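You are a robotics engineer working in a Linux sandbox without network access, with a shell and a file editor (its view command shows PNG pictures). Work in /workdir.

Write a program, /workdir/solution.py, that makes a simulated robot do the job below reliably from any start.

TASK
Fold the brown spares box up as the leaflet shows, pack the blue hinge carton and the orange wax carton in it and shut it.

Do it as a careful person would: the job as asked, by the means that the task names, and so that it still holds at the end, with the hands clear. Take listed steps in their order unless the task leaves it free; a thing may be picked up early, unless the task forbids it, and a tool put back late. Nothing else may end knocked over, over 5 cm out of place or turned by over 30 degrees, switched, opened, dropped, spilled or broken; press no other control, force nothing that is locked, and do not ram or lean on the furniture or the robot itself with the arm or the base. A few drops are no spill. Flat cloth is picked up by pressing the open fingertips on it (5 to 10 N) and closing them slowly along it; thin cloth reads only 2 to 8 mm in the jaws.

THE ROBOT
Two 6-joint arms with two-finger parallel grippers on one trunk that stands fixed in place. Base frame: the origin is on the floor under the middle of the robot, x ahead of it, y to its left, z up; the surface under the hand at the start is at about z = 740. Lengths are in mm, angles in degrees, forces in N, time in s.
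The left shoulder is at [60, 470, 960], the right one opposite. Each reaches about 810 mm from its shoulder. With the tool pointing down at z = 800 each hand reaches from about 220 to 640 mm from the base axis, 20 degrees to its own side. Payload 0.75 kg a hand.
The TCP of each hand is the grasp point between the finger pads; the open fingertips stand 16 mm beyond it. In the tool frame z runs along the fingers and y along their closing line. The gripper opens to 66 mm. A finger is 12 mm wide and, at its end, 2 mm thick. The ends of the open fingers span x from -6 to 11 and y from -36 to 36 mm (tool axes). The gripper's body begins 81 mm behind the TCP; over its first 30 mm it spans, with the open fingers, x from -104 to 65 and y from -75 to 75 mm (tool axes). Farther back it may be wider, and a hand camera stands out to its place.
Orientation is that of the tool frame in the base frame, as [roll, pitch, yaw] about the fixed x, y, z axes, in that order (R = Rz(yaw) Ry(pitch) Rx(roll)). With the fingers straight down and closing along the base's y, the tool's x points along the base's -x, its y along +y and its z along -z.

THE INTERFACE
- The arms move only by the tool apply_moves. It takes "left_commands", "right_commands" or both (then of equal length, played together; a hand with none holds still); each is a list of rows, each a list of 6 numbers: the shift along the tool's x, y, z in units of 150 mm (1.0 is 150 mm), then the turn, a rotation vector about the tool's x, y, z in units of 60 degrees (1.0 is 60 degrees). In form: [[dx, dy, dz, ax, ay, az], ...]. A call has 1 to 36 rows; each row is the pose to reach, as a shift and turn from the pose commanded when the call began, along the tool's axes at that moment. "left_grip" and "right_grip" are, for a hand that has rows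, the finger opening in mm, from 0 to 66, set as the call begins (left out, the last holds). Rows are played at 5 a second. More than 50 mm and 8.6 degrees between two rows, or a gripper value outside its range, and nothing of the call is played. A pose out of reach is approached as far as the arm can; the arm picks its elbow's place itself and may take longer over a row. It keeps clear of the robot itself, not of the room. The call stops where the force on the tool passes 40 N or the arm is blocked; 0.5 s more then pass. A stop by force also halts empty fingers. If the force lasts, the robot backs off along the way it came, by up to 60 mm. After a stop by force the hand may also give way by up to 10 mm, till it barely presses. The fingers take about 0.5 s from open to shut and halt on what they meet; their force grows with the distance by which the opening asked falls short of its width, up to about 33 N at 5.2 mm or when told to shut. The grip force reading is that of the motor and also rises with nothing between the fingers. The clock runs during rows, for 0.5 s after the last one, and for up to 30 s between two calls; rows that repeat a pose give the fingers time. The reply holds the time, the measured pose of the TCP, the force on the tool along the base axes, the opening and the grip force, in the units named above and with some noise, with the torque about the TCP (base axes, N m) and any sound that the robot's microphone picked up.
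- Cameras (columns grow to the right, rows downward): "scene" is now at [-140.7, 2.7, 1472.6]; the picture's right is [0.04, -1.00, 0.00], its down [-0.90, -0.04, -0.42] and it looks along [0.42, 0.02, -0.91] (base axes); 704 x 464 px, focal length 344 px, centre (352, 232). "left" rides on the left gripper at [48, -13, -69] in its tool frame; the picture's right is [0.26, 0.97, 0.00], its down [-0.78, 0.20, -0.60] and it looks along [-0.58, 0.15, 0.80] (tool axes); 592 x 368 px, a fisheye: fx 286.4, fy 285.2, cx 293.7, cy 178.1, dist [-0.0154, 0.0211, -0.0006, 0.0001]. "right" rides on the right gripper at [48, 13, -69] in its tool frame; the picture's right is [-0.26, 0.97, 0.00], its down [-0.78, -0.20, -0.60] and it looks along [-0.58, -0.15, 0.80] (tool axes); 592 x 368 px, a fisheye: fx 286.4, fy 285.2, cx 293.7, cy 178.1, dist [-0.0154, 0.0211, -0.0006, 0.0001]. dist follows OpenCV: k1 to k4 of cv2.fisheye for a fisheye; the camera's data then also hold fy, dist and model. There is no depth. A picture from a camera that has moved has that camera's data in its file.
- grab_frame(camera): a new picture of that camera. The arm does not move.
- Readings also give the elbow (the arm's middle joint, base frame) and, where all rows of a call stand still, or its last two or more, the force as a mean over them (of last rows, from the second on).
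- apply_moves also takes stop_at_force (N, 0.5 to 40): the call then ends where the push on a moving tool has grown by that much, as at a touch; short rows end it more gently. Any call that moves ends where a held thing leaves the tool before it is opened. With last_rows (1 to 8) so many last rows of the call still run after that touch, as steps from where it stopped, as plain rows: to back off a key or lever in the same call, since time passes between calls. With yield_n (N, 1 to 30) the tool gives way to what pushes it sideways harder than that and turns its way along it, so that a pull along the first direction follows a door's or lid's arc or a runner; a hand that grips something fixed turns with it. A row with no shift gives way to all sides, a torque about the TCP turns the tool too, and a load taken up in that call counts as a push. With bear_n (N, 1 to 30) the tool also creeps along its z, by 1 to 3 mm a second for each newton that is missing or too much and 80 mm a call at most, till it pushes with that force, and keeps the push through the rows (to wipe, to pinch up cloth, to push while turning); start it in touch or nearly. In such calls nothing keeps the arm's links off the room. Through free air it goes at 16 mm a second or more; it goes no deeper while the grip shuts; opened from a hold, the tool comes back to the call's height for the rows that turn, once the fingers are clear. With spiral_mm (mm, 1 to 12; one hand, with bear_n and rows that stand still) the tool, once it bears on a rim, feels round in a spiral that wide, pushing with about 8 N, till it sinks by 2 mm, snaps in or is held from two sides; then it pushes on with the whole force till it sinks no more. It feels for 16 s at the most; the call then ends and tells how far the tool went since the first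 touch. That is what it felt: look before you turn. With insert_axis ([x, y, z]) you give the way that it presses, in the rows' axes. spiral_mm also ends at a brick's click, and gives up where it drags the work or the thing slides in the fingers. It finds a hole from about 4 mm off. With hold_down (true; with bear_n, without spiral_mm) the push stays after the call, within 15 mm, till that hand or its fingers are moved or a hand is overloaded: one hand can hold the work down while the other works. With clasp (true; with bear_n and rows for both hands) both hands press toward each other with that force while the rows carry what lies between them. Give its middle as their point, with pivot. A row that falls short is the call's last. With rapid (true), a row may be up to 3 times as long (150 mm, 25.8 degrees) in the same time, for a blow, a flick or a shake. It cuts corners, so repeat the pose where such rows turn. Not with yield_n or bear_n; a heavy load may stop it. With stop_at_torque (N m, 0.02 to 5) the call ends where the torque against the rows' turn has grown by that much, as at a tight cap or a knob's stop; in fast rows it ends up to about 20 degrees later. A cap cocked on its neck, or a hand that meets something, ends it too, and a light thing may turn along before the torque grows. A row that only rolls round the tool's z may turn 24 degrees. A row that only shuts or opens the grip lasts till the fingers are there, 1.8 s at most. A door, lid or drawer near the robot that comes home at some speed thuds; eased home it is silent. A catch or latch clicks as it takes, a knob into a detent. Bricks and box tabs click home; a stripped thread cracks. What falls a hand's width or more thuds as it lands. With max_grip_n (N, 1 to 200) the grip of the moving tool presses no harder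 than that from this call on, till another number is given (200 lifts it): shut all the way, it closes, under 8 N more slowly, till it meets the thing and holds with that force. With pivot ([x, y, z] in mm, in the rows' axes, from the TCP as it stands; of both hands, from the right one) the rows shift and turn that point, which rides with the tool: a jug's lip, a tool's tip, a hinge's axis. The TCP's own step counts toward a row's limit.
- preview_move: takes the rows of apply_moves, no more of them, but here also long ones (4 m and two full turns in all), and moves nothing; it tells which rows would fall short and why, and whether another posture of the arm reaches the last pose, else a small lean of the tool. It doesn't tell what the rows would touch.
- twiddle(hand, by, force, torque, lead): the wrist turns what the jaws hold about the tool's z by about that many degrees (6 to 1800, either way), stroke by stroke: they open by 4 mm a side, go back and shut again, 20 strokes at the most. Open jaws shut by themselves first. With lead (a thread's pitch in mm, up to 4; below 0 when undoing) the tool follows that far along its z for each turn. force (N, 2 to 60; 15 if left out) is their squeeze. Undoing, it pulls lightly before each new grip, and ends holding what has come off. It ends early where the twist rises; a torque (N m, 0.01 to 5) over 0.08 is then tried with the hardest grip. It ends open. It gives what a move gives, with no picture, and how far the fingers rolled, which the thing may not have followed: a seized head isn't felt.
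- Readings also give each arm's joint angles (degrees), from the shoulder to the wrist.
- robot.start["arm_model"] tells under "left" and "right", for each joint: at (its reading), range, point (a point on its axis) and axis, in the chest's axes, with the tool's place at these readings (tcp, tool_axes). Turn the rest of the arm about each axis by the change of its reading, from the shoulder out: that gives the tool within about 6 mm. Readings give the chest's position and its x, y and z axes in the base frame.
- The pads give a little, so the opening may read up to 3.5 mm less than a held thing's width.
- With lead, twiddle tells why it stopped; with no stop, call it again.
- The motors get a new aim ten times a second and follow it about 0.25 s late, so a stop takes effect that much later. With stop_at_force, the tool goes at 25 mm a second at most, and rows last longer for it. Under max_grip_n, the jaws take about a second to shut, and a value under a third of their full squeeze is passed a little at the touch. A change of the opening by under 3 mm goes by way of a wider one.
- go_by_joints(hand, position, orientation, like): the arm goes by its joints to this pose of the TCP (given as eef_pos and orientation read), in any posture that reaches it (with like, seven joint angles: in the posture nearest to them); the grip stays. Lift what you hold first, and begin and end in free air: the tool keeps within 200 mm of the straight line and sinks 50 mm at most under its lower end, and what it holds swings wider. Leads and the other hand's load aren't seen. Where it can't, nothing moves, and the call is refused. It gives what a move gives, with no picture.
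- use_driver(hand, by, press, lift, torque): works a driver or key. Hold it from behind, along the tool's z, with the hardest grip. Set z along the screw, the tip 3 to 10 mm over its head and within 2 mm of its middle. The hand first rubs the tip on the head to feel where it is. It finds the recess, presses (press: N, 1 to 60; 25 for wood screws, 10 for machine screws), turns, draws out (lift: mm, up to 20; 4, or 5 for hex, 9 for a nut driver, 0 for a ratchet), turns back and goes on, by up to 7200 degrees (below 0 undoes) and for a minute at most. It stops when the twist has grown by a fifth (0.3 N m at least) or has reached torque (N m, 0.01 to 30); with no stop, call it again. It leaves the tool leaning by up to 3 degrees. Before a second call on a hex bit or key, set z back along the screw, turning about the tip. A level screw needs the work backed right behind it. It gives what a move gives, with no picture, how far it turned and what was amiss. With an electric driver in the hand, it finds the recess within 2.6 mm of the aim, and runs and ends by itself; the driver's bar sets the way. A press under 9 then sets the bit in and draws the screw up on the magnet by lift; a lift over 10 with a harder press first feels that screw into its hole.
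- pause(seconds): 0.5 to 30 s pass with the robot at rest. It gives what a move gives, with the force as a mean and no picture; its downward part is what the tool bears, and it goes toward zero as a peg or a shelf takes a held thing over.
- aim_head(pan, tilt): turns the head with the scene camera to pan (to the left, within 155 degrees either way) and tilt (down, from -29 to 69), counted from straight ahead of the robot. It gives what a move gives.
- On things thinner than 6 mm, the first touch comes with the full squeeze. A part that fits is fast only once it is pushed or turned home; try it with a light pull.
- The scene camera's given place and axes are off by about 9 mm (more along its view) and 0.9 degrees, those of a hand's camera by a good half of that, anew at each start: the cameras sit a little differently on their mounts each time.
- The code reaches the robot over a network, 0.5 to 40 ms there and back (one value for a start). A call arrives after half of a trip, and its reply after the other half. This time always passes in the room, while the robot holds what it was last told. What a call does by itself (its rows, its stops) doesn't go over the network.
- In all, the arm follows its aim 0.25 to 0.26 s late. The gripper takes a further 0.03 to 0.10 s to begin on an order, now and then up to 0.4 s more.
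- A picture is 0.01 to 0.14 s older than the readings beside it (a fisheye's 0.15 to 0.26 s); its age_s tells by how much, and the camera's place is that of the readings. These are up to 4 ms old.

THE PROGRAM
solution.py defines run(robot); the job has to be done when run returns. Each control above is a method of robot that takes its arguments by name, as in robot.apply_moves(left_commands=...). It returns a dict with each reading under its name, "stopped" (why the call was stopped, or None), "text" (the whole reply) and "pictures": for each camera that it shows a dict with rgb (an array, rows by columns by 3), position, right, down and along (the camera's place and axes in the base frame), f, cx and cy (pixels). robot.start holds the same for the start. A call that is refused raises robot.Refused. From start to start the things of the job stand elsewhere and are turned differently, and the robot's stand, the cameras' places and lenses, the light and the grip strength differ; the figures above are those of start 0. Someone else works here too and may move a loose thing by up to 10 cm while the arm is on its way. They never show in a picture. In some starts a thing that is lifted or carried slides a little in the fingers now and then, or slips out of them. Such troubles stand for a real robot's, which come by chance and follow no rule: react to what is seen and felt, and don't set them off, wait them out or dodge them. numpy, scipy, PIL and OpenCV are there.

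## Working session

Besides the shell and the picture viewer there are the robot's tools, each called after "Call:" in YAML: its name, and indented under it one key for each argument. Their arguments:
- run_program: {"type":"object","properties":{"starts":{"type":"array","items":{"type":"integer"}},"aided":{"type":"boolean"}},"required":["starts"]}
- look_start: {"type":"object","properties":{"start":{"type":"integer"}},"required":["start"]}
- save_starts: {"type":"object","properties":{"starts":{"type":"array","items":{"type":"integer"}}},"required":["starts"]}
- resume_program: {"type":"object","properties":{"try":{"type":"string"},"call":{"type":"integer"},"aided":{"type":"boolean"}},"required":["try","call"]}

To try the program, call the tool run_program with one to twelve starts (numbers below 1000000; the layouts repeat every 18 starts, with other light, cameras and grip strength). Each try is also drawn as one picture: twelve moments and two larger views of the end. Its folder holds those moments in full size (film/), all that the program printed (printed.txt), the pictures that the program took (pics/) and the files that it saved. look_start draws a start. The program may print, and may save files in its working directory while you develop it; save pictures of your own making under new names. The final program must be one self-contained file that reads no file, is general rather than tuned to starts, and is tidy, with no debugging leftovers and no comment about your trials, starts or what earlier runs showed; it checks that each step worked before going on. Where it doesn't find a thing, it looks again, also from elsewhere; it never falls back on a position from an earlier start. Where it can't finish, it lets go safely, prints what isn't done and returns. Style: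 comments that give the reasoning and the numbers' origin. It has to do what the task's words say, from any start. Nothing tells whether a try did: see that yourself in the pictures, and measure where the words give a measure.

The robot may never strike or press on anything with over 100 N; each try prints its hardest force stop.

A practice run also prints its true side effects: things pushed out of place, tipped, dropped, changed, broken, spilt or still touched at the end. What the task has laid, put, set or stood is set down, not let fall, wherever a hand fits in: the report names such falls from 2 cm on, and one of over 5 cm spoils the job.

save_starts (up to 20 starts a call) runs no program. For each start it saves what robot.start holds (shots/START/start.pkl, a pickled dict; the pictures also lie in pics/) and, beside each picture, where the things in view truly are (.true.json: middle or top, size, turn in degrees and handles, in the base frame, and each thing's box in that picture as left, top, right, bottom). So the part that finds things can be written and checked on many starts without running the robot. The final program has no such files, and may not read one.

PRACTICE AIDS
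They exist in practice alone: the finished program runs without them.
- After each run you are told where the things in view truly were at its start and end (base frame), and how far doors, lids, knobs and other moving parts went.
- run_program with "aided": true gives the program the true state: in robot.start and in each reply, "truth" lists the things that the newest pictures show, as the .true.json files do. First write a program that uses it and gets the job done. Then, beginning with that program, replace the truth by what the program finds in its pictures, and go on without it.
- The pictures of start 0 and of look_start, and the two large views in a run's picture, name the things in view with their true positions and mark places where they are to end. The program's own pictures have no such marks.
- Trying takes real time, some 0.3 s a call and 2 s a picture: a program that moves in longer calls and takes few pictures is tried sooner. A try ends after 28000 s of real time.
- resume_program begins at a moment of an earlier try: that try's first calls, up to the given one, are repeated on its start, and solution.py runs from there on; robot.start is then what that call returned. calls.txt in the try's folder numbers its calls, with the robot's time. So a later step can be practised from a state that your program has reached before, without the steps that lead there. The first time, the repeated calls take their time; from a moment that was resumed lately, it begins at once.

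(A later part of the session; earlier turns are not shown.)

```bash
cd /workdir && cat src/e_job.py
```

```text
# ----------------------------------------------------------------------------- the job

# Where the box is put for each stage (x, y, yaw). Each place lets both hands reach their work,
# keeps them off the chest plate and keeps the lid short of the leaflet that stands behind it.
PLACE_FOR_BACK, PLACE_FOR_FRONT = vec(315, 25, 20), vec(348, 20, 14)
PLACE_FOR_SIDES, PLACE_FOR_LID = vec(425, 0, 0), vec(380, 0, 0)
# Where each hand's carton waits: just outside the 250 mm circle that the blank's sides sweep.
PARKING = {'left': {'x': 325, 'y': 440, 'yaw': 90}, 'right': {'x': 290, 'y': -290, 'yaw': 90}}
LOW = 14                            # height at which cartons are carried over the table
WALL = {'front': -1, 'back': 1}
# Calibration views, for the right hand: aim point (u, v) on the blank, distance of the fingertips,
# azimuth off the line from the shoulder, dip and roll. They vary every joint as the work does.
CALIBRATION_VIEWS = [(40, -70, 200, 0, 80, 0), (0, -130, 110, 0, 88, 120), (80, -20, 170, 50, 50, 150),
                     (120, -40, 190, 50, 38, 10), (60, 30, 130, 20, 62, -40), (130, -110, 130, 0, 88, -130),
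                     (110, -80, 170, -50, 55, -60), (20, -150, 120, -20, 80, 30)]


def place_of(thing):
    return vec(thing['x'], thing['y'], thing['yaw'])


def distance(place, other):
    """How far apart two places of the box are; a degree moves its edges by about 3 mm."""
    return np.abs((place - other) * (1, 1, 3)).max()


def placed(box, place):
    return {**box, 'x': place[0], 'y': place[1], 'yaw': place[2]}


class Job(Rig):

    def __init__(self, robot):
        super().__init__(robot)
        self.parked = set()

    # ------------------------------------------------------------------------- looking

    def look(self, *hands, unsure=None, closely=False):
        """Fit the box to new pictures; unsure gives the folds that have changed, with their likely angles.

        Returns how far the box lies from where it was thought to be."""
        unsure = unsure or {}
        expected = self.box = {**self.box, **unsure}
        for close, cameras in ((self.close_views(*hands) if closely else [], hands), ([], SIDE)):
            box, share = follow(close + self.views('scene', *cameras), expected, list(unsure))
            if share > 0.35:
                self.box = box
                return distance(place_of(box), place_of(expected))
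        raise Trouble('the box is not to be seen')

    def close_views(self, hand):
        """Two views of the hand's side of the box; from afar an ear hardly stands out against the board."""
        s, views = SIDE[hand], []
        for place, azimuth in ((vec(-90, 165 * s, 105), -55), (vec(-15, 160 * s, 115), -90)):
            self.travel(hand, place, pointing(azimuth * s, 73), OPEN)
            views += self.views(hand)
        self.stand_by(hand)
        return views

    def hover(self, hand, place, axes, grip, unsure=None):
        """Stop short of the work and look from there, until the box is where the hand was aimed."""
        for _ in range(4):
            self.travel(hand, place, axes, grip)
            if self.look(hand, unsure=unsure) < 15:
                return
        raise Trouble('the box keeps moving')

    def require(self, name, angle):
        if self.box[name] < angle:
            raise Trouble(f'the {name} fold stands at only {self.box[name]:.0f} degrees')

    def stand_by(self, hand):
        """Beside the box, out of the scene camera's view of it, with the hand's camera on it."""
        s = SIDE[hand]
        self.let_go(hand)
        self.arms[hand].tip = TIP
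        middle = Shape(self.box).points(slice(None), MARK_PLACE).mean(0)
        axes = pointing(-s * np.interp(middle[0], [350, 450], [92, 75]), 62)
        self.travel(hand, *relative(box_frame(self.box), (vec(350, 290 * s, TABLE + 190), axes)), OPEN)

    def find_blank(self):
        """Find the flat blank with the scene camera, turning the head if need be."""
        for pan in (0, 25, -25):
            self.call('aim_head', pan=pan, tilt=55)
            view, = self.views('scene')
            box = search_place([view], {'x': 350, 'y': 0, 'yaw': 0}, 240, 60)
            agreeing, showing = view.agreement(box, camera_on_box(view, box, view.pose))
            if agreeing > max(0.5 * showing, 60):
                self.box = box
                return view
        raise Trouble('the flat blank is not to be seen')

    def calibration_views(self, hand):
        s, views = SIDE[hand], []
        origin = relative(box_frame(self.box), (shoulder(hand), np.eye(3)))[0]
        for u, v, gap, azimuth, dip, roll in CALIBRATION_VIEWS:
            target = vec(u, -s * v, 0)
            outward = unit((target - origin) * (1, 1, 0))
            axes = pointing(np.degrees(np.arctan2(outward[1], outward[0])) - s * azimuth, dip, -s * roll)
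            for inward in (0, 30, -30, 60, -60, 90, 120, 160):
                place = target - gap * axes[:, 2] - inward * outward
                if self.can_reach(hand, place, axes):
                    self.travel(hand, place, axes)
                    views.append((hand, *self.views(hand), self.arms[hand].q))
                    break
        self.stand_by(hand)
        return views

    def survey(self):
        """Find the blank, and use it as a target to calibrate both arms and all three cameras."""
        for hand in SIDE:
            self.stand_by(hand)
        self.find_blank()
        before = place_of(self.box)
        shots = self.calibration_views('left') + self.calibration_views('right')
        scene = self.find_blank()
        if np.abs(place_of(self.box) - before).max() > 5:
            raise Trouble('the blank was moved during calibration')
        self.calibrate(shots, scene)

    def calibrate(self, shots, scene):
        rough, views = self.box, [view for _, view, _ in shots]
        spread = np.r_[20, 20, 2, ERROR_SPREAD, ERROR_SPREAD]

        def errors(x):
            return {'left': x[3:18], 'right': x[18:]}

        def build(x):
            return (placed(rough, place_of(rough) + x[:3]),
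                    [self.arms[hand].camera_pose(q, errors(x)[hand]) for hand, _, q in shots])

        def pose_misfit(x, found):
            box, poses = build(x)
            gaps = [relative(relative(box_frame(box), poses[i]), pose) for i, pose in found.items()]
            return np.concatenate([np.r_[p / 3, turn_vector(R)] for p, R in gaps] + [x / spread])

        # At first the stated camera poses are too far off to match lines by. So each picture is
        # searched on its own, and the arms are fitted to the poses of those that fit well.
        x = np.zeros(len(spread))
        for reach, swing in ((64, 8), (24, 4)):
            box, poses = build(x)
            found = {}
            for i, view in enumerate(views):
                view.pose = poses[i]
                seen = search_place([view], box, reach, swing)
                pose = camera_on_box(view, seen, view.pose)
                agreeing, showing = view.agreement(seen, pose)
                if agreeing > max(0.68 * showing, 30):
                    found[i] = relative(box_frame(seen), pose)
            x = least_squares(pose_misfit, x, args=(found,), loss='soft_l1', x_scale=spread, max_nfev=20).x
        x = adjust(views, build, spread, (4, 2.5, 2), x)
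        box, poses = build(x)
        shares = [np.divide(*np.add(view.agreement(box, pose), (0, 1))) for view, pose in zip(views, poses)]
        for hand in SIDE:
            if sum(share > 0.6 for share, shot in zip(shares, shots) if shot[0] == hand) < 5:
                raise Trouble(f'the pictures of the {hand} hand do not fit together')
        for hand, arm in self.arms.items():
            arm.errors = errors(x)[hand]
            arm.goal = arm.true_pose(arm.aimed)
        stated = stated_pose(scene.picture)
        p, R = relative(stated, compose(box_frame(box), relative(box_frame(rough), scene.pose)))
        self.scene_error = adjust([scene], lambda y: (box, [nudged(stated, y)]), vec(9, 9, 14, 1, 1, 1),
                                  (6, 3, 2, 2), np.r_[p, turn_vector(R)])
        self.box = box

    # ------------------------------------------------------------------------- holding the box

    def upright(self, hand, place, closing, lean=0):
        """Axes for fingers that point down, leaning away from the shoulder, and close along closing;
        of the two ways round, the one that turns the wrist less."""
        frame = box_frame(self.box)
        azimuth = np.degrees(np.arctan2(closing[0], -closing[1]))
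        if pointing(azimuth, 0)[:, 2] @ (place - frame[1].T @ (shoulder(hand) - frame[0])) < 0:
            azimuth += 180
        return pointing(azimuth, 90 - lean)

    def press(self, hand, u, v, force, height=CARD, dip=51):
        """Pin the blank to the table with shut fingers that slant in from the hand's own side."""
        arm, place, ways = self.arms[hand], vec(u, v, height), []
        if not arm.holding:
            arm.tip, axes = vec(7.5, 0, 16), pointing(-103 * SIDE[hand], dip)
            self.travel(hand, place + 40 * (UP - axes[:, 2]), axes, 0)
            ways = [to(place + 12 * UP), to(place + 4 * UP), to(place)]
        elif arm.holding != ('press', u, v):
            # With only its front wall up, the blank would tip onto its lid; so the fingers stay low.
            ways = [to(), to(self.where(hand)[0] + 7 * UP), to(place + 7 * UP), to(place)]
        self.move(hand, *ways, to(push=-force * UP))
        arm.holding = 'press', u, v

    def clamp_front(self, hand, v, destination):
        """Hold the box by its front wall, v mm to the hand's side, after sliding it to a destination."""
        arm, s = self.arms[hand], SIDE[hand]
        if arm.holding == ('clamp', v):
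            return
        if not self.arms[OTHER[hand]].pins_blank:
            self.stand_by(OTHER[hand])
        self.let_go(hand)
        # The tips stay 10 mm above the packed cartons, and the hand comes and goes by the front,
        # since the bent flap overhangs the box.
        arm.tip, place, axes = TIP, vec(-66.5, v * s, 32), pointing(-90 * s, 75, 180)
        self.hover(hand, place + (-35, 30 * s, 67), axes, 44)
        self.move(hand, to(place + 42 * UP, axes), to(place))
        self.move(hand, grip=0)
        if not 0.8 < arm.opening < 6:
            raise Trouble('the front wall is not in the jaws')
        if self.arms[OTHER[hand]].pins_blank:
            self.stand_by(OTHER[hand])
        if distance(place_of(self.box), destination) > 12:
            self.drag(hand, place + UP, axes, destination)
        self.move(hand, to(push=-8 * UP))
        arm.holding = 'clamp', v

    def drag(self, hand, place, axes, *destinations):
        """Slide the box, held at the given pose, through places on the table."""
        ways, last = [], place_of(self.box)
        for destination in destinations:
            count = int(np.abs((destination - last) * (1, 1, 4)).max() / 18) + 1
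            ways += [to(*relative(box_frame(self.box), compose(box_frame(placed({}, stop)), (place, axes))))
                     for stop in np.linspace(last, destination, count + 1)[1:]]
            last = destination
        self.move(hand, *ways)
        self.box = placed(self.box, last)

    def let_go(self, hand):
        arm = self.arms[hand]
        if not arm.holding:
            return
        place, axes = self.where(hand)
        if arm.holding[0] == 'clamp':
            self.move(hand)
            self.move(hand, to(), to(), to(), to(place + 42 * UP), to(place + (-35, 30 * SIDE[hand], 67)), grip=30)
        else:
            self.move(hand, to(), to(place + 9 * UP), to(place + 40 * (UP - axes[:, 2])))
        arm.holding = None

    def way_out(self, hand):
        """Waypoints that take an empty hand clear: over the lid, over the walls or out to its side."""
        (place, axes), s = self.where(hand), SIDE[hand]
        if 'flap' in self.box and abs(place[1]) < 45 and place[2] > 55:
            return [to(place - 50 * axes[:, 2]), to(vec(place[0] - 20, 50 * s, 235)), to(vec(0, 160 * s, 235))]
        if axes[2, 2] < -sin(35):
            return [to(place + max(110 - place[2], 0) * UP)]
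        return [to(place + max(190 - abs(place[1]), 0) * s * Y)]

    def back_off(self):
        """After trouble: stop pushing, put down what is held and draw the hands out the way they came in."""
        self.call('pause', seconds=0.5)
        for hand, arm in sorted(self.arms.items(), key=lambda item: bool(item[1].holding)):
            if not arm.pins_blank:
                arm.tip = TIP
                arm.settle()
            self.by_joints(hand, arm.aim(arm.goal, arm.push), arm.q)
            if arm.load and arm.opening > 38:
                place = self.where(hand)[0]
                self.lift(hand, max(100 - place[2], 0) * (abs(place[1]) < 170))
                self.put_aside(hand)
            elif not arm.holding:
                arm.load = None
                self.move(hand, grip=min(OPEN, arm.opening + 16))
                self.move(hand, *self.way_out(hand))
            if not arm.pins_blank:
                self.stand_by(hand)

    # ------------------------------------------------------------------------- front and back wall

    def crank(self, hand, name, u, crease, length, axes):
        """Give a flat end panel a first bend, so that a finger can get at it.

        Nothing gets under board that lies on the table. So the jaws span the panel: one tip pins
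        its crease, the other presses on its cut edge, and the hand rocks 30 degrees about the
        first. The edge comes up by friction, and the panel keeps about a third of that angle."""
        arm, s = self.arms[hand], SIDE[hand]
        place, down = vec(u, s * (crease + length + 4 - 66.3), CARD), -14 * UP
        inner, low_edge = -np.sign(s * axes[1, 1]), 7.5 if axes[2, 0] < 0 else -3.3
        # Rocked 2.6 degrees outward, the outer tip stands on the table as the inner one meets the board.
        arm.tip, landing = vec(low_edge, 33.3 * inner, 16), rot(X, -2.6 * s) @ axes
        self.hover(hand, place + 70 * UP, landing, OPEN)
        self.move(hand, to(place + 12 * UP, landing), to(place + 4 * UP), to(place), to(push=down))
        arm.tip = vec(low_edge, 31 * inner, 16)
        self.move(hand, *[to(place, push=down)] * 4, grip=52, squeeze=12)
        self.move(hand, to(place, rot(X, 30 * s) @ axes, down))
        held = arm.opening > 56.5                   # a tip that slips off the edge closes to about 54
        arm.tip = vec(low_edge, 33.3 * inner, 16)
        self.move(hand, *[to(place, push=-4 * UP)] * 2, to(place + 4 * UP, rot(X, 15 * s) @ axes),
                  to(place + 50 * UP, axes), grip=OPEN)
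        self.box[name] = 10 if held else 0
        if not held:
            raise Trouble(f'the finger slipped off the {name} panel')

    def ear_axes(self, hand, wall):
        return self.upright(hand, vec(90 * WALL[wall], 105 * SIDE[hand], 0), Y, 15 if wall == 'back' else -8)
< truncated lines 293-625 >
...elf.lift(hand, LOW)
        self.check_load(hand)
        if np.linalg.norm(offset) > 12:             # the box leaves it 15 mm at either end
            raise Trouble(f'the {name} is gripped off its middle')
        return offset

    def check_load(self, hand):
        arm = self.arms[hand]
        name = arm.load[0]
        if abs(arm.opening - CARTONS[name][1][1]) > 5:
            arm.load = None
            raise Trouble(f'the {name} is not in the jaws')

    def load_offset(self, hand, height):
        """How far off its intended seat the hand's camera sees a carton held at this height, in the tool's axes."""
        name, (p, R) = self.arms[hand].load
        carton = self.locate(name, self.views(hand), TABLE + height)
        if not carton:
            return np.zeros(3)
        return relative(self.where(hand, measured=True), self.carton_pose(carton, height))[0] + R.T @ p

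    def carry(self, hand, place, axes):
        """Take a held carton to a pose along a straight line, with the wrist turning the way it can."""
        arm, start = self.arms[hand], self.where(hand)[0]
        middle = arm.true_pose((arm.aimed + arm.readings_for(self.in_base(hand, place, axes))) / 2)
        self.move(hand, to((start + place) / 2, relative(box_frame(self.box), middle)[1]), to(place, axes))
        self.check_load(hand)

    def set_down(self, hand, place):
        """Lower a held carton, and open the jaws only if it has got down."""
        arm = self.arms[hand]
        self.move(hand, to(place + 8 * UP), to(place))
        if self.where(hand, measured=True)[0][2] > place[2] + 15:
            raise Trouble(f'something is in the way of the {arm.load[0]}')
        arm.load = None
        self.move(hand, grip=min(OPEN, arm.opening + 8))
        self.move(hand, to(place + 30 * UP), to(place + (-25, 0, 100)))

    def put_aside(self, hand):
        """Take the held carton to its parking place, at its present height."""
        arm = self.arms[hand]
        poses = [compose(self.carton_pose({**PARKING[hand], 'yaw': yaw}), arm.load[1]) for yaw in (90, -90)]
        place, axes = min(poses, key=lambda pose: abs(arm.readings_for(self.in_base(hand, *pose))[5]))
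        self.carry(hand, vec(*place[:2], self.where(hand)[0][2]), axes)
        self.set_down(hand, place)

    def park(self, name, carton):
        """Move a carton to where it is out of the blank's way and lies right for packing."""
        hand = CARTONS[name][0]
        offset = place_of(carton) - place_of(PARKING[hand])
        if np.linalg.norm(offset[:2]) < 20 and abs(sin(offset[2])) < sin(20):
            return carton
        self.pick(name, carton)
        self.put_aside(hand)
        return PARKING[hand]

    def park_cartons(self):
        """Park each carton as soon as the blank has left its place free."""
        for name, (hand, *_) in CARTONS.items():
            middle, R = self.carton_pose(PARKING[hand])
            ends = middle + np.outer((-30, 0, 30), R[:, 0])
            if name not in self.parked and max(depth_in(panel, ends).max() for panel in NAMES) < -35:
                self.stand_by(hand)
                self.park(name, self.find(name))
                self.stand_by(hand)
                self.parked.add(name)

    def packed(self, name):
        """Whether the carton lies flat on the box's floor, for only then do two cameras agree on its
        place, and leaves room for flap and wings and for the fingers that bring the other carton."""
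        hand, size = CARTONS[name][:2]
        s = SIDE[hand]
        self.travel(hand, vec(-45, 150 * s, 190), pointing(-60 * s, 70, 90 * s), OPEN)
        places = [self.locate(name, [view], TABLE + CARD) for view in self.views(hand, 'scene')]
        self.stand_by(hand)
        if not all(places):
            return False
        (middle, R), (other_middle, _) = map(self.carton_pose, places)
        reach = np.abs(R) @ size / 2
        return (np.linalg.norm(middle - other_middle) < 12 and -57 < middle[0] - reach[0] < 30
                and abs(middle[1]) + reach[1] < 90 and (hand == 'right' or middle[1] - reach[1] > -2))

    def pack(self, name):
        """Lay a carton lengthwise from front to back in its hand's half of the box."""
        hand = CARTONS[name][0]
        arm, s = self.arms[hand], SIDE[hand]

        def target():
            poses = [compose((vec(2, 34 * s, CARD), rot(UP, yaw)), arm.load[1]) for yaw in (0, 180)]
            return max(poses, key=lambda pose: pose[1][0, 0])

        if self.arms[OTHER[hand]].holding:
            self.stand_by(OTHER[hand])
        carton = self.find(name)
        inside = depth_in('floor', self.carton_pose(carton)[0]) > 0
        # The hand leans toward the robot with its bracket on that side, to stay clear of the open lid.
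        offset = self.pick(name, carton if inside else self.park(name, carton), 15, 180)
        ways = []
        if not inside:
            self.look()
            self.carry(hand, vec(-30, 185 * s, self.where(hand)[0][2]), target()[1])
            self.look()
            if np.linalg.norm(self.load_offset(hand, LOW) - offset) > 9:    # it may hang by the fingertips alone
                raise Trouble(f'the {name} has slid in the jaws')
            ways = [to(self.where(hand)[0] + 75 * UP), to(vec(-20, 34 * s, 94), target()[1]), to(target()[0] + 70 * UP)]
        place, axes = target()
        self.move(hand, *ways, to(place + LOW * UP, axes))
        self.check_load(hand)
        self.set_down(hand, place)
        if not self.packed(name):
            raise Trouble(f'the {name} does not lie well in the box')

    # ------------------------------------------------------------------------- the lid

    def fold_flap(self):
        """Clamp the tuck flap from the side and roll it forward; of 115 degrees about half stay."""
        hand, arm = 'right', self.arms['right']
        self.clamp_front('left', 30, PLACE_FOR_LID)
        self.look(hand, unsure={name: self.box.get(name, 0) for name in ('lid', 'flap')})
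        start = self.box['flap']

        def at(angle, v=80):
            return to(on_panel({**self.box, 'flap': angle}, 'flap', 286, -v),
                      rot(Y, 90 - self.box['back'] - self.box['lid'] - angle) @ pointing(90, 0, 180))

        arm.tip = TIP
        self.travel(hand, *at(start, 170)[:2], 50)
        self.move(hand, at(start))
        self.move(hand, grip=0, squeeze=15)
        self.move(hand, *map(at, arc(start, 115)))
        self.move(hand, *map(at, arc(115, 62)))
        self.move(hand, to(), to(), to(), at(62, 170), grip=30)
        self.stand_by(hand)
        self.look(hand, unsure={'lid': self.box['lid'], 'flap': 58, 'right wing': self.box['right wing']})
        self.require('flap', 40)

    def fold_wing(self, hand):
        """Push a wing round with the back of a finger, then pinch it nearly flat against the lid,
        so that it stays at about 87 degrees and goes in by itself."""
        arm, s, name, opening = self.arms[hand], SIDE[hand], f'{hand} wing', 56
        if not self.arms[OTHER[hand]].holding:
            self.clamp_front(OTHER[hand], 30, PLACE_FOR_LID)
            self.look(hand, unsure={'lid': self.box['lid'], name: self.box.get(name, 0)})

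        def at(angle, gap=2, radius=42):
            # The push also tips back wall and lid forward, until it points along their creases.
            folds = {'back': np.interp(angle, [0, 15, 40, 90], [self.box['back'], 93, 93, 89]), name: angle,
                     'lid': np.interp(angle, [0, 15, 40, 90], [0, 8, 8, 0]) + self.box['lid']}
            return to(on_panel(folds, name, 182, s * (97.6 + radius), -gap),
                      pointing(-s * np.interp(angle, [0, 90], [100, 90]), 20),
                      panel_poses(folds)[name][1][:, 2] * np.interp(angle, [0, 15, 40, 90], [0, 5, 5, 3.5]))

        arm.tip = vec(2, -s * (opening / 2 + 1), 16)
        self.travel(hand, *at(0, 25, 90)[:2], opening)
        self.move(hand, at(0, 15))
        for begin in (0, 45, 90):
            self.move(hand, *map(at, arc(begin, begin + 45, 5)))
        arm.tip, place = TIP, on_panel({**self.box, 'back': 89}, 'lid', 190, 67 * s, 5)
        self.move(hand, *[to(place)] * 5, grip=12)
        self.move(hand, to(place), to(place - 20 * X), grip=OPEN)       # the 54 mm wing swings free between the jaws
        self.move(hand, to(place + (-20, 120 * s, 25)))
        self.stand_by(hand)
        self.look(hand, unsure={'back': 89, 'lid': self.box['lid'], name: 87})
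        self.require(name, 80)

    def tuck_flap(self):
        """Straddle lid and flap, which bends the flap under, and swing both down till it is behind the front wall.

        To pass that wall the flap needs 103 degrees. It gets about 120 and no more, since its
        spring against the wall is what keeps the lid shut."""
        hand, arm, lid, flap = 'right', self.arms['right'], self.box['lid'], self.box['flap']

        def push(angle, along):
            # Across the lid it meets the crease's moment; along it, it keeps the flap bent under.
            return rot(Y, -angle) @ vec(np.interp(angle - lid, [0, 13], [1, -2]), 0, -along)

        def on_flap(angle, bend, along, gap=0):
            return to(on_panel({**self.box, 'lid': angle, 'flap': bend}, 'flap', 294, -15, -CARD / 2 - gap),
                      rot(Y, min(33 - angle, 5)) @ pointing(90, np.interp(angle, [0, 28], [62, 78])),
                      push(angle, along) * (gap == 0))

        # The creases take more force than the light box needs to slide, so it is pinned by its left wall.
        self.press('left', -35, 106, 12, height=66, dip=25)
        arm.tip, (place, axes, _) = vec(4, 22, 16), on_flap(lid, flap, 0, 11)
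        self.travel(hand, place + (0, -90, 30), axes, 44)
        self.move(hand, to(place))
        self.box['back'] = 91                       # pulled forward, it rests on its ears
        self.move(hand, on_flap(max(lid, 14), flap + 8, 2), on_flap(max(lid, 22), max(flap + 16, 90), 4),
                  on_flap(max(lid, 28), 117, 5), step=4)
        # The board sticks to the fingertips, so the swing starts from where the one on the lid really is.
        arm.tip = vec(4, -22, 16)
        place, axes = self.where(hand, measured=True)
        hinge = on_panel({'back': 91}, 'lid', 129.4, place[1], -CARD / 2)
        start = np.degrees(np.arctan2(hinge[0] - place[0], place[2] - hinge[2]))

        def swung(angle):
            R = rot(Y, start - angle)
            return to(hinge + R @ (place - hinge), R @ axes, push(angle, 5 * cos(angle)))

        # Swung faster than about 2 degrees a row, the lid would take the box along.
        self.move(hand, *map(swung, arc(start, 71, 5)), step=2.5)
        # The hand rights itself on the lid and so lets the flap spring against the wall. The jaws
        # open only once the front finger is above that wall.
        self.move(hand, to(swung(76)[0], rot(Y, -22) @ pointing(90, 78), -2 * UP), step=3)
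        for tilt, opening in ((11, 50), (0, 58)):
            arm.tip = vec(4, -opening / 2, 16)
            self.move(hand, to(swung(76)[0], rot(Y, -tilt) @ pointing(90, 78), -2 * UP), grip=opening, step=3)
        self.stand_by('left')
        self.look('left', unsure={'lid': 76, 'flap': 100})
        self.require('lid', 62)
        self.require('flap', 85)

    def shut_lid(self):
        """Tuck the flap in and press the lid shut with one finger."""
        hand, arm = 'right', self.arms['right']

        def on_lid(angle):
            return on_panel({'back': 90, 'lid': angle}, 'lid', 220, -15, -CARD / 2)

        if self.box['lid'] < 15 and distance(place_of(self.box), PLACE_FOR_LID) > 40:
            self.clamp_front('left', 30, PLACE_FOR_LID)
        for either in SIDE:
            self.stand_by(either)
        self.look(*SIDE, unsure={name: self.box[name] for name in ('lid', 'flap')})
        if self.box['lid'] < 62:                    # only a flap behind the front wall keeps it lower
            self.tuck_flap()
        else:
            arm.tip = vec(4, -29, 16)
            self.travel(hand, on_lid(self.box['lid']) + 50 * UP, pointing(90, 78), 58)
        self.move(hand, to(on_lid(91), rot(Y, 8) @ pointing(90, 78), -7 * UP), step=3)
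        self.call('pause', seconds=20)              # the lid's crease relaxes meanwhile
        self.move(hand, to(on_lid(91) + 10 * UP), to(on_lid(91) + 90 * UP))
        self.stand_by(hand)
        self.box['flap'] = 88
        self.look(*SIDE, unsure={'lid': 90, 'left wing': 90, 'right wing': 90})
        for name, angle in (('lid', 85), ('left wing', 45), ('right wing', 45)):
            self.require(name, angle)

    # ------------------------------------------------------------------------- the whole

    def steps(self):
        """The leaflet's order. Each step comes with the folds that it may leave at any angle if it fails."""
        steps = [('find the blank', self.survey, []),
                 ('move the cartons aside', self.park_cartons, []),
                 ('bring the blank within reach', self.fetch_blank, ['left back ear']),
                 ('start the back wall', partial(self.start_wall, 'back'), ['back', 'right back ear']),
                 ('move the cartons aside', self.park_cartons, []),
                 ('start the front wall', partial(self.start_wall, 'front'), ['front', 'right front ear']),
                 ('fold up the front wall', self.fold_front, ['front']),
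                 ('fold up the back wall', self.fold_back, ['back'])]
        for hand in ('left', 'right'):
            steps += [(f'fold in the {hand} ears', partial(self.fold_ears, hand), [])]
        for hand in ('right', 'left'):
            folds = [f'{hand} outer', f'{hand} inner']
            steps += [(f'raise the {hand} wall', partial(self.raise_side, hand), folds),
                      (f'lock the {hand} wall', partial(self.lock_side, hand), folds)]
        steps += [(f'pack the {name}', partial(self.pack, name), []) for name in CARTONS]
        steps += [('fold the tuck flap', self.fold_flap, ['flap'])]
        for hand in ('right', 'left'):
            steps += [(f'fold the {hand} wing', partial(self.fold_wing, hand), [f'{hand} wing'])]
        return steps + [('shut the lid', self.shut_lid, ['lid', 'flap'])]

    def attempt(self, what, step, folds):
        """Do one step. After trouble the hands back off, and the step starts again from what is seen then."""
        for again in range(5):
            try:
                if again:
                    self.back_off()
                if again and step != self.survey:
                    self.look(*SIDE, unsure={name: self.box.get(name, 0) for name in folds})
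                step()
                return True
            except (Trouble, self.robot.Refused) as trouble:
                print(f'Trying to {what}: {trouble}')
        with suppress(Trouble, self.robot.Refused):
            self.back_off()
            self.stand_by('left')
        return False
```

```bash
cd /workdir && sed -n 545,640p src/e_job.py
```

```text
            # between the walls, so that the inner wall can follow the fingers down.
            self.move(hand, to(vec(-6, 105 * s, 24)), grip=0, step=3)
            self.move(hand, grip=0, squeeze=4)
            self.move(hand, *[to(vec(-6, 105.5 * s, 10), push=-7 * UP)] * 5, step=3)
            if self.clicks < 2:
                self.move(hand, *[to(push=-5 * UP)] * 4, grip=9.5)
            if self.clicks >= 2:
                break
            self.move(hand, to(vec(-6, 105 * s, 22)))
        self.move(hand, to(vec(-6, 105 * s, 20)), grip=30)
        self.lift(hand, 70)
        self.box.update(dict.fromkeys((outer, top, inner, f'{hand} front ear', f'{hand} back ear'), 90))
        self.stand_by(hand)
        self.look(hand, unsure={outer: 90})
        self.require(outer, 78)
        # The tabs click a millimetre before they are right down. Fingers laid across the rim level it.
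        self.box[outer] = 90
        self.press(hand, -6, 98 * s, 9, height=66, dip=20)
        self.call('pause', seconds=3)
        self.stand_by(hand)
        if not self.clicks:
            raise Trouble('the tabs have not clicked home')

    # ------------------------------------------------------------------------- the cartons

    def locate(self, name, views, base=TABLE):
        """The carton's place from the first of these views in which its outline fits, or None."""
        fits = [find_carton(view, name, self.box, base) for view in views]
        return next((place for good in (0.88, 0.75) for place, fit in fits if fit > good), None)

    def find(self, name):
        """Look for a carton with the scene camera, then with its hand's camera from several places."""
        hand = CARTONS[name][0]
        place = self.locate(name, self.views('scene'))
        for x, y in ((330, 330), (480, 380), (350, 150)):
            if place:
                break
            self.arms[hand].tip = TIP
            pose = vec(x, y * SIDE[hand], TABLE + 250), pointing(0, 85)
            self.travel(hand, *relative(box_frame(self.box), pose), OPEN)
            place = self.locate(name, self.views(hand, 'scene'))
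        if not place:
            raise Trouble(f'the {name} is not to be seen')
        return place

    def carton_grasp(self, hand, carton, lean, roll):
        """A pose that grips a carton across its width: at its middle, or as near to that as can be reached."""
        middle, R = self.carton_pose(carton)
        choices = product((0, 12, -12, 24, -24, 36, -36), (0, 14, -14, 28, -28))
        for tilt, along in sorted(choices, key=lambda choice: np.hypot(*choice)):
            place = middle + along * R[:, 0] + 5 * UP
            axes = self.upright(hand, place, R[:, 1], lean + tilt) @ rot(UP, roll)
            if self.can_reach(hand, place, axes):
                return place, axes
        raise Trouble('the carton cannot be reached')

    def carton_pose(self, carton, height=0):
        """A carton's frame, at the middle of its underside, in the box frame."""
        middle, R = relative(box_frame(self.box), box_frame(carton))
        return middle + height * UP, R

    def pick(self, name, carton, lean=0, roll=0):
        """Grip a carton and raise it just off its ground; gives its offset in the jaws."""
        hand = CARTONS[name][0]
        arm = self.arms[hand]
        arm.tip = TIP
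        for _ in range(4):
            place, axes = self.carton_grasp(hand, carton, lean, roll)
            self.travel(hand, place + 90 * UP, axes, OPEN)
            aimed_at, carton = carton, self.locate(name, self.views(hand)) or self.find(name)
            if np.linalg.norm(place_of(carton)[:2] - place_of(aimed_at)[:2]) < 20:
                break
        place, axes = self.carton_grasp(hand, carton, lean, roll)
        self.travel(hand, place + 70 * UP, axes)
        self.move(hand, to(place), step=12)
        if self.where(hand, measured=True)[0][2] > place[2] + 8:
            raise Trouble(f'a finger has come down on the {name}')
        self.move(hand, to(), to(), grip=30, squeeze=20)
        arm.load = name, relative(self.carton_pose(carton), self.where(hand, measured=True))
        offset = self.load_offset(hand, 0)
        self.lift(hand, LOW)
        self.check_load(hand)
        if np.linalg.norm(offset) > 12:             # the box leaves it 15 mm at either end
            raise Trouble(f'the {name} is gripped off its middle')
        return offset

    def check_load(self, hand):
        arm = self.arms[hand]
        name = arm.load[0]
        if abs(arm.opening - CARTONS[name][1][1]) > 5:
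            arm.load = None
            raise Trouble(f'the {name} is not in the jaws')

    def load_offset(self, hand, height):
        """How far off its intended seat the hand's camera sees a carton held at this height, in the tool's axes."""
        name, (p, R) = self.arms[hand].load
```

```bash
cd /workdir && cat src/d_motion.py
```

```text
# ----------------------------------------------------------------------------- moving the arms

TIP = vec(2, 0, 16)                 # middle between the fingertips, in the tool frame
OPEN, FULL = 66, 200                # widest opening; the max_grip_n that lifts the limit
# The joints are soft. From their readings against their commands: stiffness in N m per degree,
# sag in degrees per N m of the arm's weight, and the lag by friction in degrees.
STIFFNESS = vec(1.3, 4.2, 4, 0.95, 1, 0.25)
SAG = vec(0, 0.132, 0.118, 0.75, 0.4, 0)
LAG, LAG_PER_LOAD = vec(0.16, 0, 0.4, 0.2, 0.22, 0.15), vec(0, 0.1, 0, 0, 0, 0)
# Likely size of an arm's reading errors: joint zeros, place of the arm, seat of its camera.
ERROR_SPREAD = vec(2, 0.7, 0.7, 4, 2, 2, 3, 3, 1, 4, 4, 5, 0.4, 0.4, 0.4)


def to(place=None, axes=None, push=(0, 0, 0)):
    """A waypoint in the box frame: fingertip place, tool axes (None keeps either) and force in N."""
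    return place, axes, vec(*push)


def pointing(azimuth, dip, roll=0):
    """Tool axes for fingers that point along azimuth and dip below level; at roll 0 the camera is below."""
    return rot(UP, azimuth) @ rot(Y, dip) @ TOOL_AXES @ rot(UP, roll)


class Arm:
    """One arm: where it truly is, and what to command so that it gets where it should."""

    def __init__(self, hand, start):
        self.hand, self.tip, self.errors = hand, TIP, np.zeros(15)
        self.holding = None         # how it holds the box down
        self.load = None            # the carton in its jaws, and the fingertips' pose in that carton's frame
        self.read(start)
        self.mount = relative(self.stated, stated_pose(start['pictures'][hand]))
        self.settle()

    @property
    def pins_blank(self):
        return bool(self.holding) and self.holding[0] == 'press'

    def read(self, reply):
        self.stated = (vec(*reply[self.hand + '_eef_pos']),
                       Rotation.from_euler('xyz', reply[self.hand + '_orientation'], degrees=True).as_matrix())
        self.opening = reply[self.hand + '_grip_width']
        # Pose and joint angles are rounded separately, so their mean is finer than either.
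        self.q = np.delete(vec(*reply[self.hand + '_joint angles']), 2)
        if self.q[2] > 20:
            self.q += np.clip(joints_for(self.hand, self.stated, self.q) - self.q, -0.15, 0.15) / 2

    def settle(self):
        """Take the present pose as the goal, without any push."""
        self.command, self.aimed, self.goal = self.stated, self.q, self.true_pose(self.q)
        self.push, self.heading = np.zeros(3), np.zeros(6)

    def true_pose(self, q, errors=None):
        errors = self.errors if errors is None else errors
        p, R = tool_pose(self.hand, q + errors[:6])
        return p + errors[6:9], R

    def camera_pose(self, q, errors):
        return nudged(compose(self.true_pose(q, errors), self.mount), errors[9:])

    def readings_for(self, pose, near=None):
        return joints_for(self.hand, (pose[0] - self.errors[6:9], pose[1]), near) - self.errors[:6]

    def aim(self, pose, push):
        """The pose to command so that, despite sag and friction, the tool gets there and pushes so."""
        q = self.readings_for(pose, self.aimed)
        self.heading = np.clip(self.heading + (q - self.aimed) / 0.12, -1, 1)
        self.aimed, self.goal, self.push = q, pose, push
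        (p, R), axes, points = chain(self.hand, q)
        weight = weight_torques(self.hand, q)
        torques = np.cross(axes, (p + R @ self.tip - points) / 1000) @ push
        lead = self.heading * (LAG + LAG_PER_LOAD * np.abs(weight)) - SAG * weight + torques / STIFFNESS
        return tool_pose(self.hand, q + lead)


class Rig:
    """Both arms and the cameras, worked in the frame of the box."""

    def __init__(self, robot):
        self.robot = robot
        self.arms = {hand: Arm(hand, robot.start) for hand in SIDE}
        self.box = {'x': 0, 'y': 0, 'yaw': 0}
        self.scene_error = np.zeros(6)
        self.clicks = 0
        for hand, arm in self.arms.items():
            self.by_joints(hand, arm.aim(arm.goal, arm.push), arm.q)

    def call(self, control, **arguments):
        reply = getattr(self.robot, control)(**arguments)
        for arm in self.arms.values():
            arm.read(reply)
        self.clicks += str(reply.get('heard')).count('click')
        return reply

    def by_joints(self, hand, command, like):
        self.arms[hand].command = command
        return self.call('go_by_joints', hand=hand, position=command[0].tolist(), like=np.insert(like, 2, 0).tolist(),
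                         orientation=Rotation.from_matrix(command[1]).as_euler('xyz', degrees=True).tolist())

    def in_base(self, hand, place, axes):
        return compose(box_frame(self.box), (place - axes @ self.arms[hand].tip, axes))

    def where(self, hand, measured=False):
        """The fingertip's goal, or its measured pose, in the box frame."""
        arm = self.arms[hand]
        p, R = relative(box_frame(self.box), arm.true_pose(arm.q) if measured else arm.goal)
        return p + R @ arm.tip, R

    def path(self, hand, ways, step=30):
        """Straight lines through the waypoints, as base-frame poses and pushes for one row each."""
        yaw = rot(UP, self.box['yaw'])
        pose, push, path = self.where(hand), self.arms[hand].push, []
        for place, axes, new_push in ways:
            new_pose = pose[0] if place is None else place, pose[1] if axes is None else axes
            for t in np.linspace(0, 1, steps_needed(pose, new_pose, step, min(step / 1.5, 6.5)) + 1)[1:]:
                path.append((self.in_base(hand, *between(pose, new_pose, t)), push + (yaw @ new_push - push) * t))
            pose, push = new_pose, yaw @ new_push
        return path

    def play(self, paths, patience=4, **options):
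        """Run one path for each given hand, all in step."""
        last, rows = {hand: self.arms[hand].command for hand in paths}, []
        for i in range(max(map(len, paths.values()))):
            new = {hand: self.arms[hand].aim(*path[min(i, len(path) - 1)]) for hand, path in paths.items()}
            count = max(steps_needed(last[hand], new[hand], 49, 8.4) for hand in paths)    # the limits of a row
            rows += [(i, {hand: between(last[hand], new[hand], t) for hand in paths})
                     for t in np.linspace(0, 1, count + 1)[1:]]
            last = new
        for first in range(0, len(rows), 30):
            batch, commands = rows[first:first + 30], {}
            for hand in paths:
                changes = [relative(self.arms[hand].command, row[hand]) for _, row in batch]
                commands[hand + '_commands'] = [np.r_[p / 150, turn_vector(R) / 60].tolist() for p, R in changes]
                self.arms[hand].command = batch[-1][1][hand]
            reply = self.call('apply_moves', **commands, **options)
            stopped = reply['stopped'] or next((key for key in reply if 'out of reach' in key), None)
            if stopped:
                i = batch[int(stopped.split()[3]) - 1 if 'in row' in stopped else -1][0]
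                rest = {hand: path[min(i, len(path) - 1):] for hand, path in paths.items()}
                return self.go_on(rest, stopped, patience, options)

    def go_on(self, paths, stopped, patience, options):
        """Play the rest after a harmless stop: card that folds away from the jaws counts as a lost
        load, and an intended push can pass the force limit, as the joints' friction adds to its reading."""
        aims = {hand: paths.get(hand, [(arm.goal, arm.push)]) for hand, arm in self.arms.items()}
        overloaded = [hand for hand in SIDE if 'force' in stopped and hand in stopped and aims[hand][0][1].any()]
        if not patience or not (overloaded or 'held thing' in stopped) or any(self.arms[hand].load for hand in paths):
            raise Trouble(stopped)
        for hand in overloaded:
            aims[hand] = [(pose, 0.7 * push) for pose, push in aims[hand]]
        # Any stop makes both arms give up their commands, so they get them anew, the holding one first.
        for hand in sorted(SIDE, key=lambda hand: hand in paths):
            arm = self.arms[hand]
            if hand in paths:
                arm.aimed = arm.q
            self.by_joints(hand, arm.aim(*aims[hand][0]), arm.q)
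        self.play({hand: aims[hand] for hand in paths}, patience - 1, **options)

    def move(self, hand, *ways, grip=None, squeeze=FULL, step=30):
        """Move the fingertip through waypoints, step mm a row; the jaws go to grip as it starts."""
        options = {} if grip is None else {hand + '_grip': float(grip), 'max_grip_n': squeeze}
        self.play({hand: self.path(hand, ways or [to()], step)}, **options)

    def lift(self, hand, height):
        self.move(hand, to(self.where(hand)[0] + height * UP))

    def travel(self, hand, place, axes, grip=None):
        """Go through free air by the joints, which keeps the wrist within its ranges."""
        arm, pose = self.arms[hand], self.in_base(hand, place, axes)
        start, end = arm.aimed, arm.readings_for(pose)
        if start[4] * end[4] < 0 or min(abs(start[4]), abs(end[4])) < 15:
            # Rows cannot lead the wrist through its straight posture.
            arm.aimed = end - np.sign(end - start)
            stopped = self.by_joints(hand, arm.aim(pose, np.zeros(3)), end)['stopped']
            if stopped:
                raise Trouble(stopped)
            start = end
        count = int(np.abs((end - start) * vec(2, 2, 1.5, 1, 1, 0.8)).max() / 6) + 1
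        path = [(arm.true_pose(q), np.zeros(3)) for q in np.linspace(start, end, count + 1)[1:]]
        self.play({hand: path}, **({} if grip is None else {hand + '_grip': float(grip)}))
        if np.linalg.norm(arm.true_pose(arm.q)[0] - pose[0]) > 3.5:
            # Rows count from a command that cannot be read; a miss in free air means it has drifted.
            self.by_joints(hand, arm.command, end)

    def can_reach(self, hand, place, axes):
        """Whether a pose is within reach and the joints' ranges, and clear of chest plate and leaflet."""
        pose = self.in_base(hand, place, axes)
        if not 150 < np.linalg.norm(pose[0] - HAND * pose[1][:, 2] - shoulder(hand)) < 588:
            return False
        q = self.arms[hand].readings_for(pose)
        # Corners of the finger rail, the camera and the bracket opposite it. The chest plate ends at
        # x = 176 and z = 850; the leaflet leans back from about x = 650, and from beyond any work.
        corners = [(x, k * y, z) for x, y, z in ((-30, 76, -80), (30, 76, -80), (68, 28, -66), (-118, 21, -99))
                   for k in (1, -1)]
        x, _, z = (pose[0] + np.array(corners) @ pose[1].T).T
        return (q[1] < 67 and q[4] < 122 and max(abs(q[3]), abs(q[5])) < 170
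                and not ((x < 182) & (z < 850) | (x > max(630, pose[0][0] + 30) + 0.3 * (z - TABLE))).any())

    def view(self, camera):
        picture = self.robot.grab_frame(camera=camera)['pictures'][camera]
        spheres = np.vstack([arm_spheres(hand, arm.q + arm.errors[:6], arm.opening) + vec(*arm.errors[6:9], 0)
                             for hand, arm in self.arms.items()])
        if camera == 'scene':
            return View(picture, nudged(stated_pose(picture), self.scene_error), spheres)
        arm = self.arms[camera]
        return View(picture, arm.camera_pose(arm.q, arm.errors), spheres)

    def views(self, *cameras):
        # Pictures are up to 0.26 s old, so the arms first get time to come to rest.
        self.call('pause', seconds=0.5)
        return [self.view(camera) for camera in cameras]
```

```bash
cd /workdir && ls runs/089_start47 runs/089_start47/film; cat runs/089_start47/printed.txt; tail -60 runs/089_start47/calls.txt; cat t5.py t6.py
```

```text
runs/089_start47:
calls.txt
film
film.png
pics
printed.txt
solution.py

runs/089_start47/film:
00_0s.png
01_77s.png
02_145s.png
03_220s.png
04_369s.png
05_463s.png
06_602s.png
07_702s.png
08_773s.png
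09_808s.png
10_823s.png
11_842s.png
Trying to pack the orange wax carton: stopped in row 6 (right hand): the force on the tool passed its limit at 49 N (the readings are from after the stop); the commanded pose is now the measured one
Trying to pack the orange wax carton: the carton cannot be reached
Trying to pack the orange wax carton: the carton cannot be reached
Trying to pack the orange wax carton: the carton cannot be reached
Trying to pack the orange wax carton: the carton cannot be reached
Not done: pack the orange wax carton; fold the tuck flap; fold the right wing; fold the left wing; shut the lid
445 796.7 s grab_frame
446 797.2 s grab_frame
447 797.3 s grab_frame
448 799.7 s pause
449 799.7 s grab_frame
450 801.3 s pause
451 802.1 s go_by_joints
452 802.8 s apply_moves
453 803.5 s apply_moves
454 804.3 s apply_moves
455 805.0 s go_by_joints
456 805.8 s apply_moves
457 806.5 s apply_moves
458 807.2 s apply_moves
459 808.2 s pause
460 808.3 s grab_frame
461 808.7 s grab_frame
462 808.9 s grab_frame
463 811.2 s pause
464 811.2 s grab_frame
465 812.8 s pause
466 813.5 s go_by_joints
467 814.3 s apply_moves
468 815.0 s apply_moves
469 815.7 s apply_moves
470 816.5 s go_by_joints
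471 817.2 s apply_moves
472 817.9 s apply_moves
473 818.7 s apply_moves
474 819.7 s pause
475 819.7 s grab_frame
476 820.1 s grab_frame
477 820.3 s grab_frame
478 822.6 s pause
479 822.7 s grab_frame
480 824.2 s pause
481 825.0 s go_by_joints
482 825.7 s apply_moves
483 826.4 s apply_moves
484 827.2 s apply_moves
485 827.9 s go_by_joints
486 828.6 s apply_moves
487 829.4 s apply_moves
488 830.1 s apply_moves
489 831.1 s pause
490 831.1 s grab_frame
491 831.6 s grab_frame
492 831.7 s grab_frame
493 834.0 s pause
494 834.0 s grab_frame
495 835.6 s pause
496 836.4 s go_by_joints
497 837.1 s apply_moves
498 837.8 s apply_moves
499 838.6 s apply_moves
500 839.3 s go_by_joints
501 840.0 s apply_moves
502 840.8 s apply_moves
503 841.5 s apply_moves
504 842.2 s apply_moves
import sys; sys.argv=['x']; src=open('mock.py').read(); exec(src[:src.index("if __name__")])
rng=np.random.default_rng(0); bad=tot=0
for n in range(18):
    m=Mock(n); job=Fake(m); job.box=dict(x=315,y=25,yaw=20)
    for name,c in m.cart.items():
        h=CARTONS[name][0]; out=[]
        for _ in range(40):
            a=rng.uniform(0,360); d=rng.uniform(40,100); k=dict(x=c['x']+d*cos(a)+rng.normal()*5,y=c['y']+d*sin(a),yaw=c['yaw']+rng.uniform(-20,20)); tot+=1
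            if k['x']-abs(cos(k['yaw']))*47-abs(sin(k['yaw']))*24<165: continue
            try:
                p,ax=job.carton_grasp(h,k,0,0)
                if not job.can_reach(h,p+90*UP,ax): out.append('H'+str(place_of(k).round()))
            except Trouble: out.append(str(place_of(k).round())); bad+=1
        if out: print(n,name[:4],*out)
print(bad,tot)
import sys; sys.argv=['x']; src=open('mock.py').read(); exec(src[:src.index("if __name__")])
SAG*=0; LAG*=0; LAG_PER_LOAD*=0
for n,name,k in [(7,1,(646,-329,1)),(7,1,(679,-337,0)),(7,1,(658,-392,-13)),(7,1,(680,-320,15)),(2,1,(213,-470,60)),(2,1,(216,-396,60)),(4,0,(212,379,-106)),(13,1,(217,-346,-115))]:
    m=Mock(n); job=m.job=Fake(m); job.box=dict(x=315,y=25,yaw=20,back=21); name=list(CARTONS)[name]; h=CARTONS[name][0]
    m.cart[name]=placed({},k); print(n,name,k)
    for e in SIDE: job.stand_by(e)
    try:
        p,ax=job.carton_grasp(h,m.cart[name],0,0); print('  dir',ax[:,2]*100,'off',p-job.carton_pose(m.cart[name])[0],job.arms[h].readings_for(job.in_base(h,p,ax)))
        job.park(name,m.cart[name]); print('  q',m.q[h]); job.stand_by(h)
    except Trouble as e: print('  TROUBLE',e)
```

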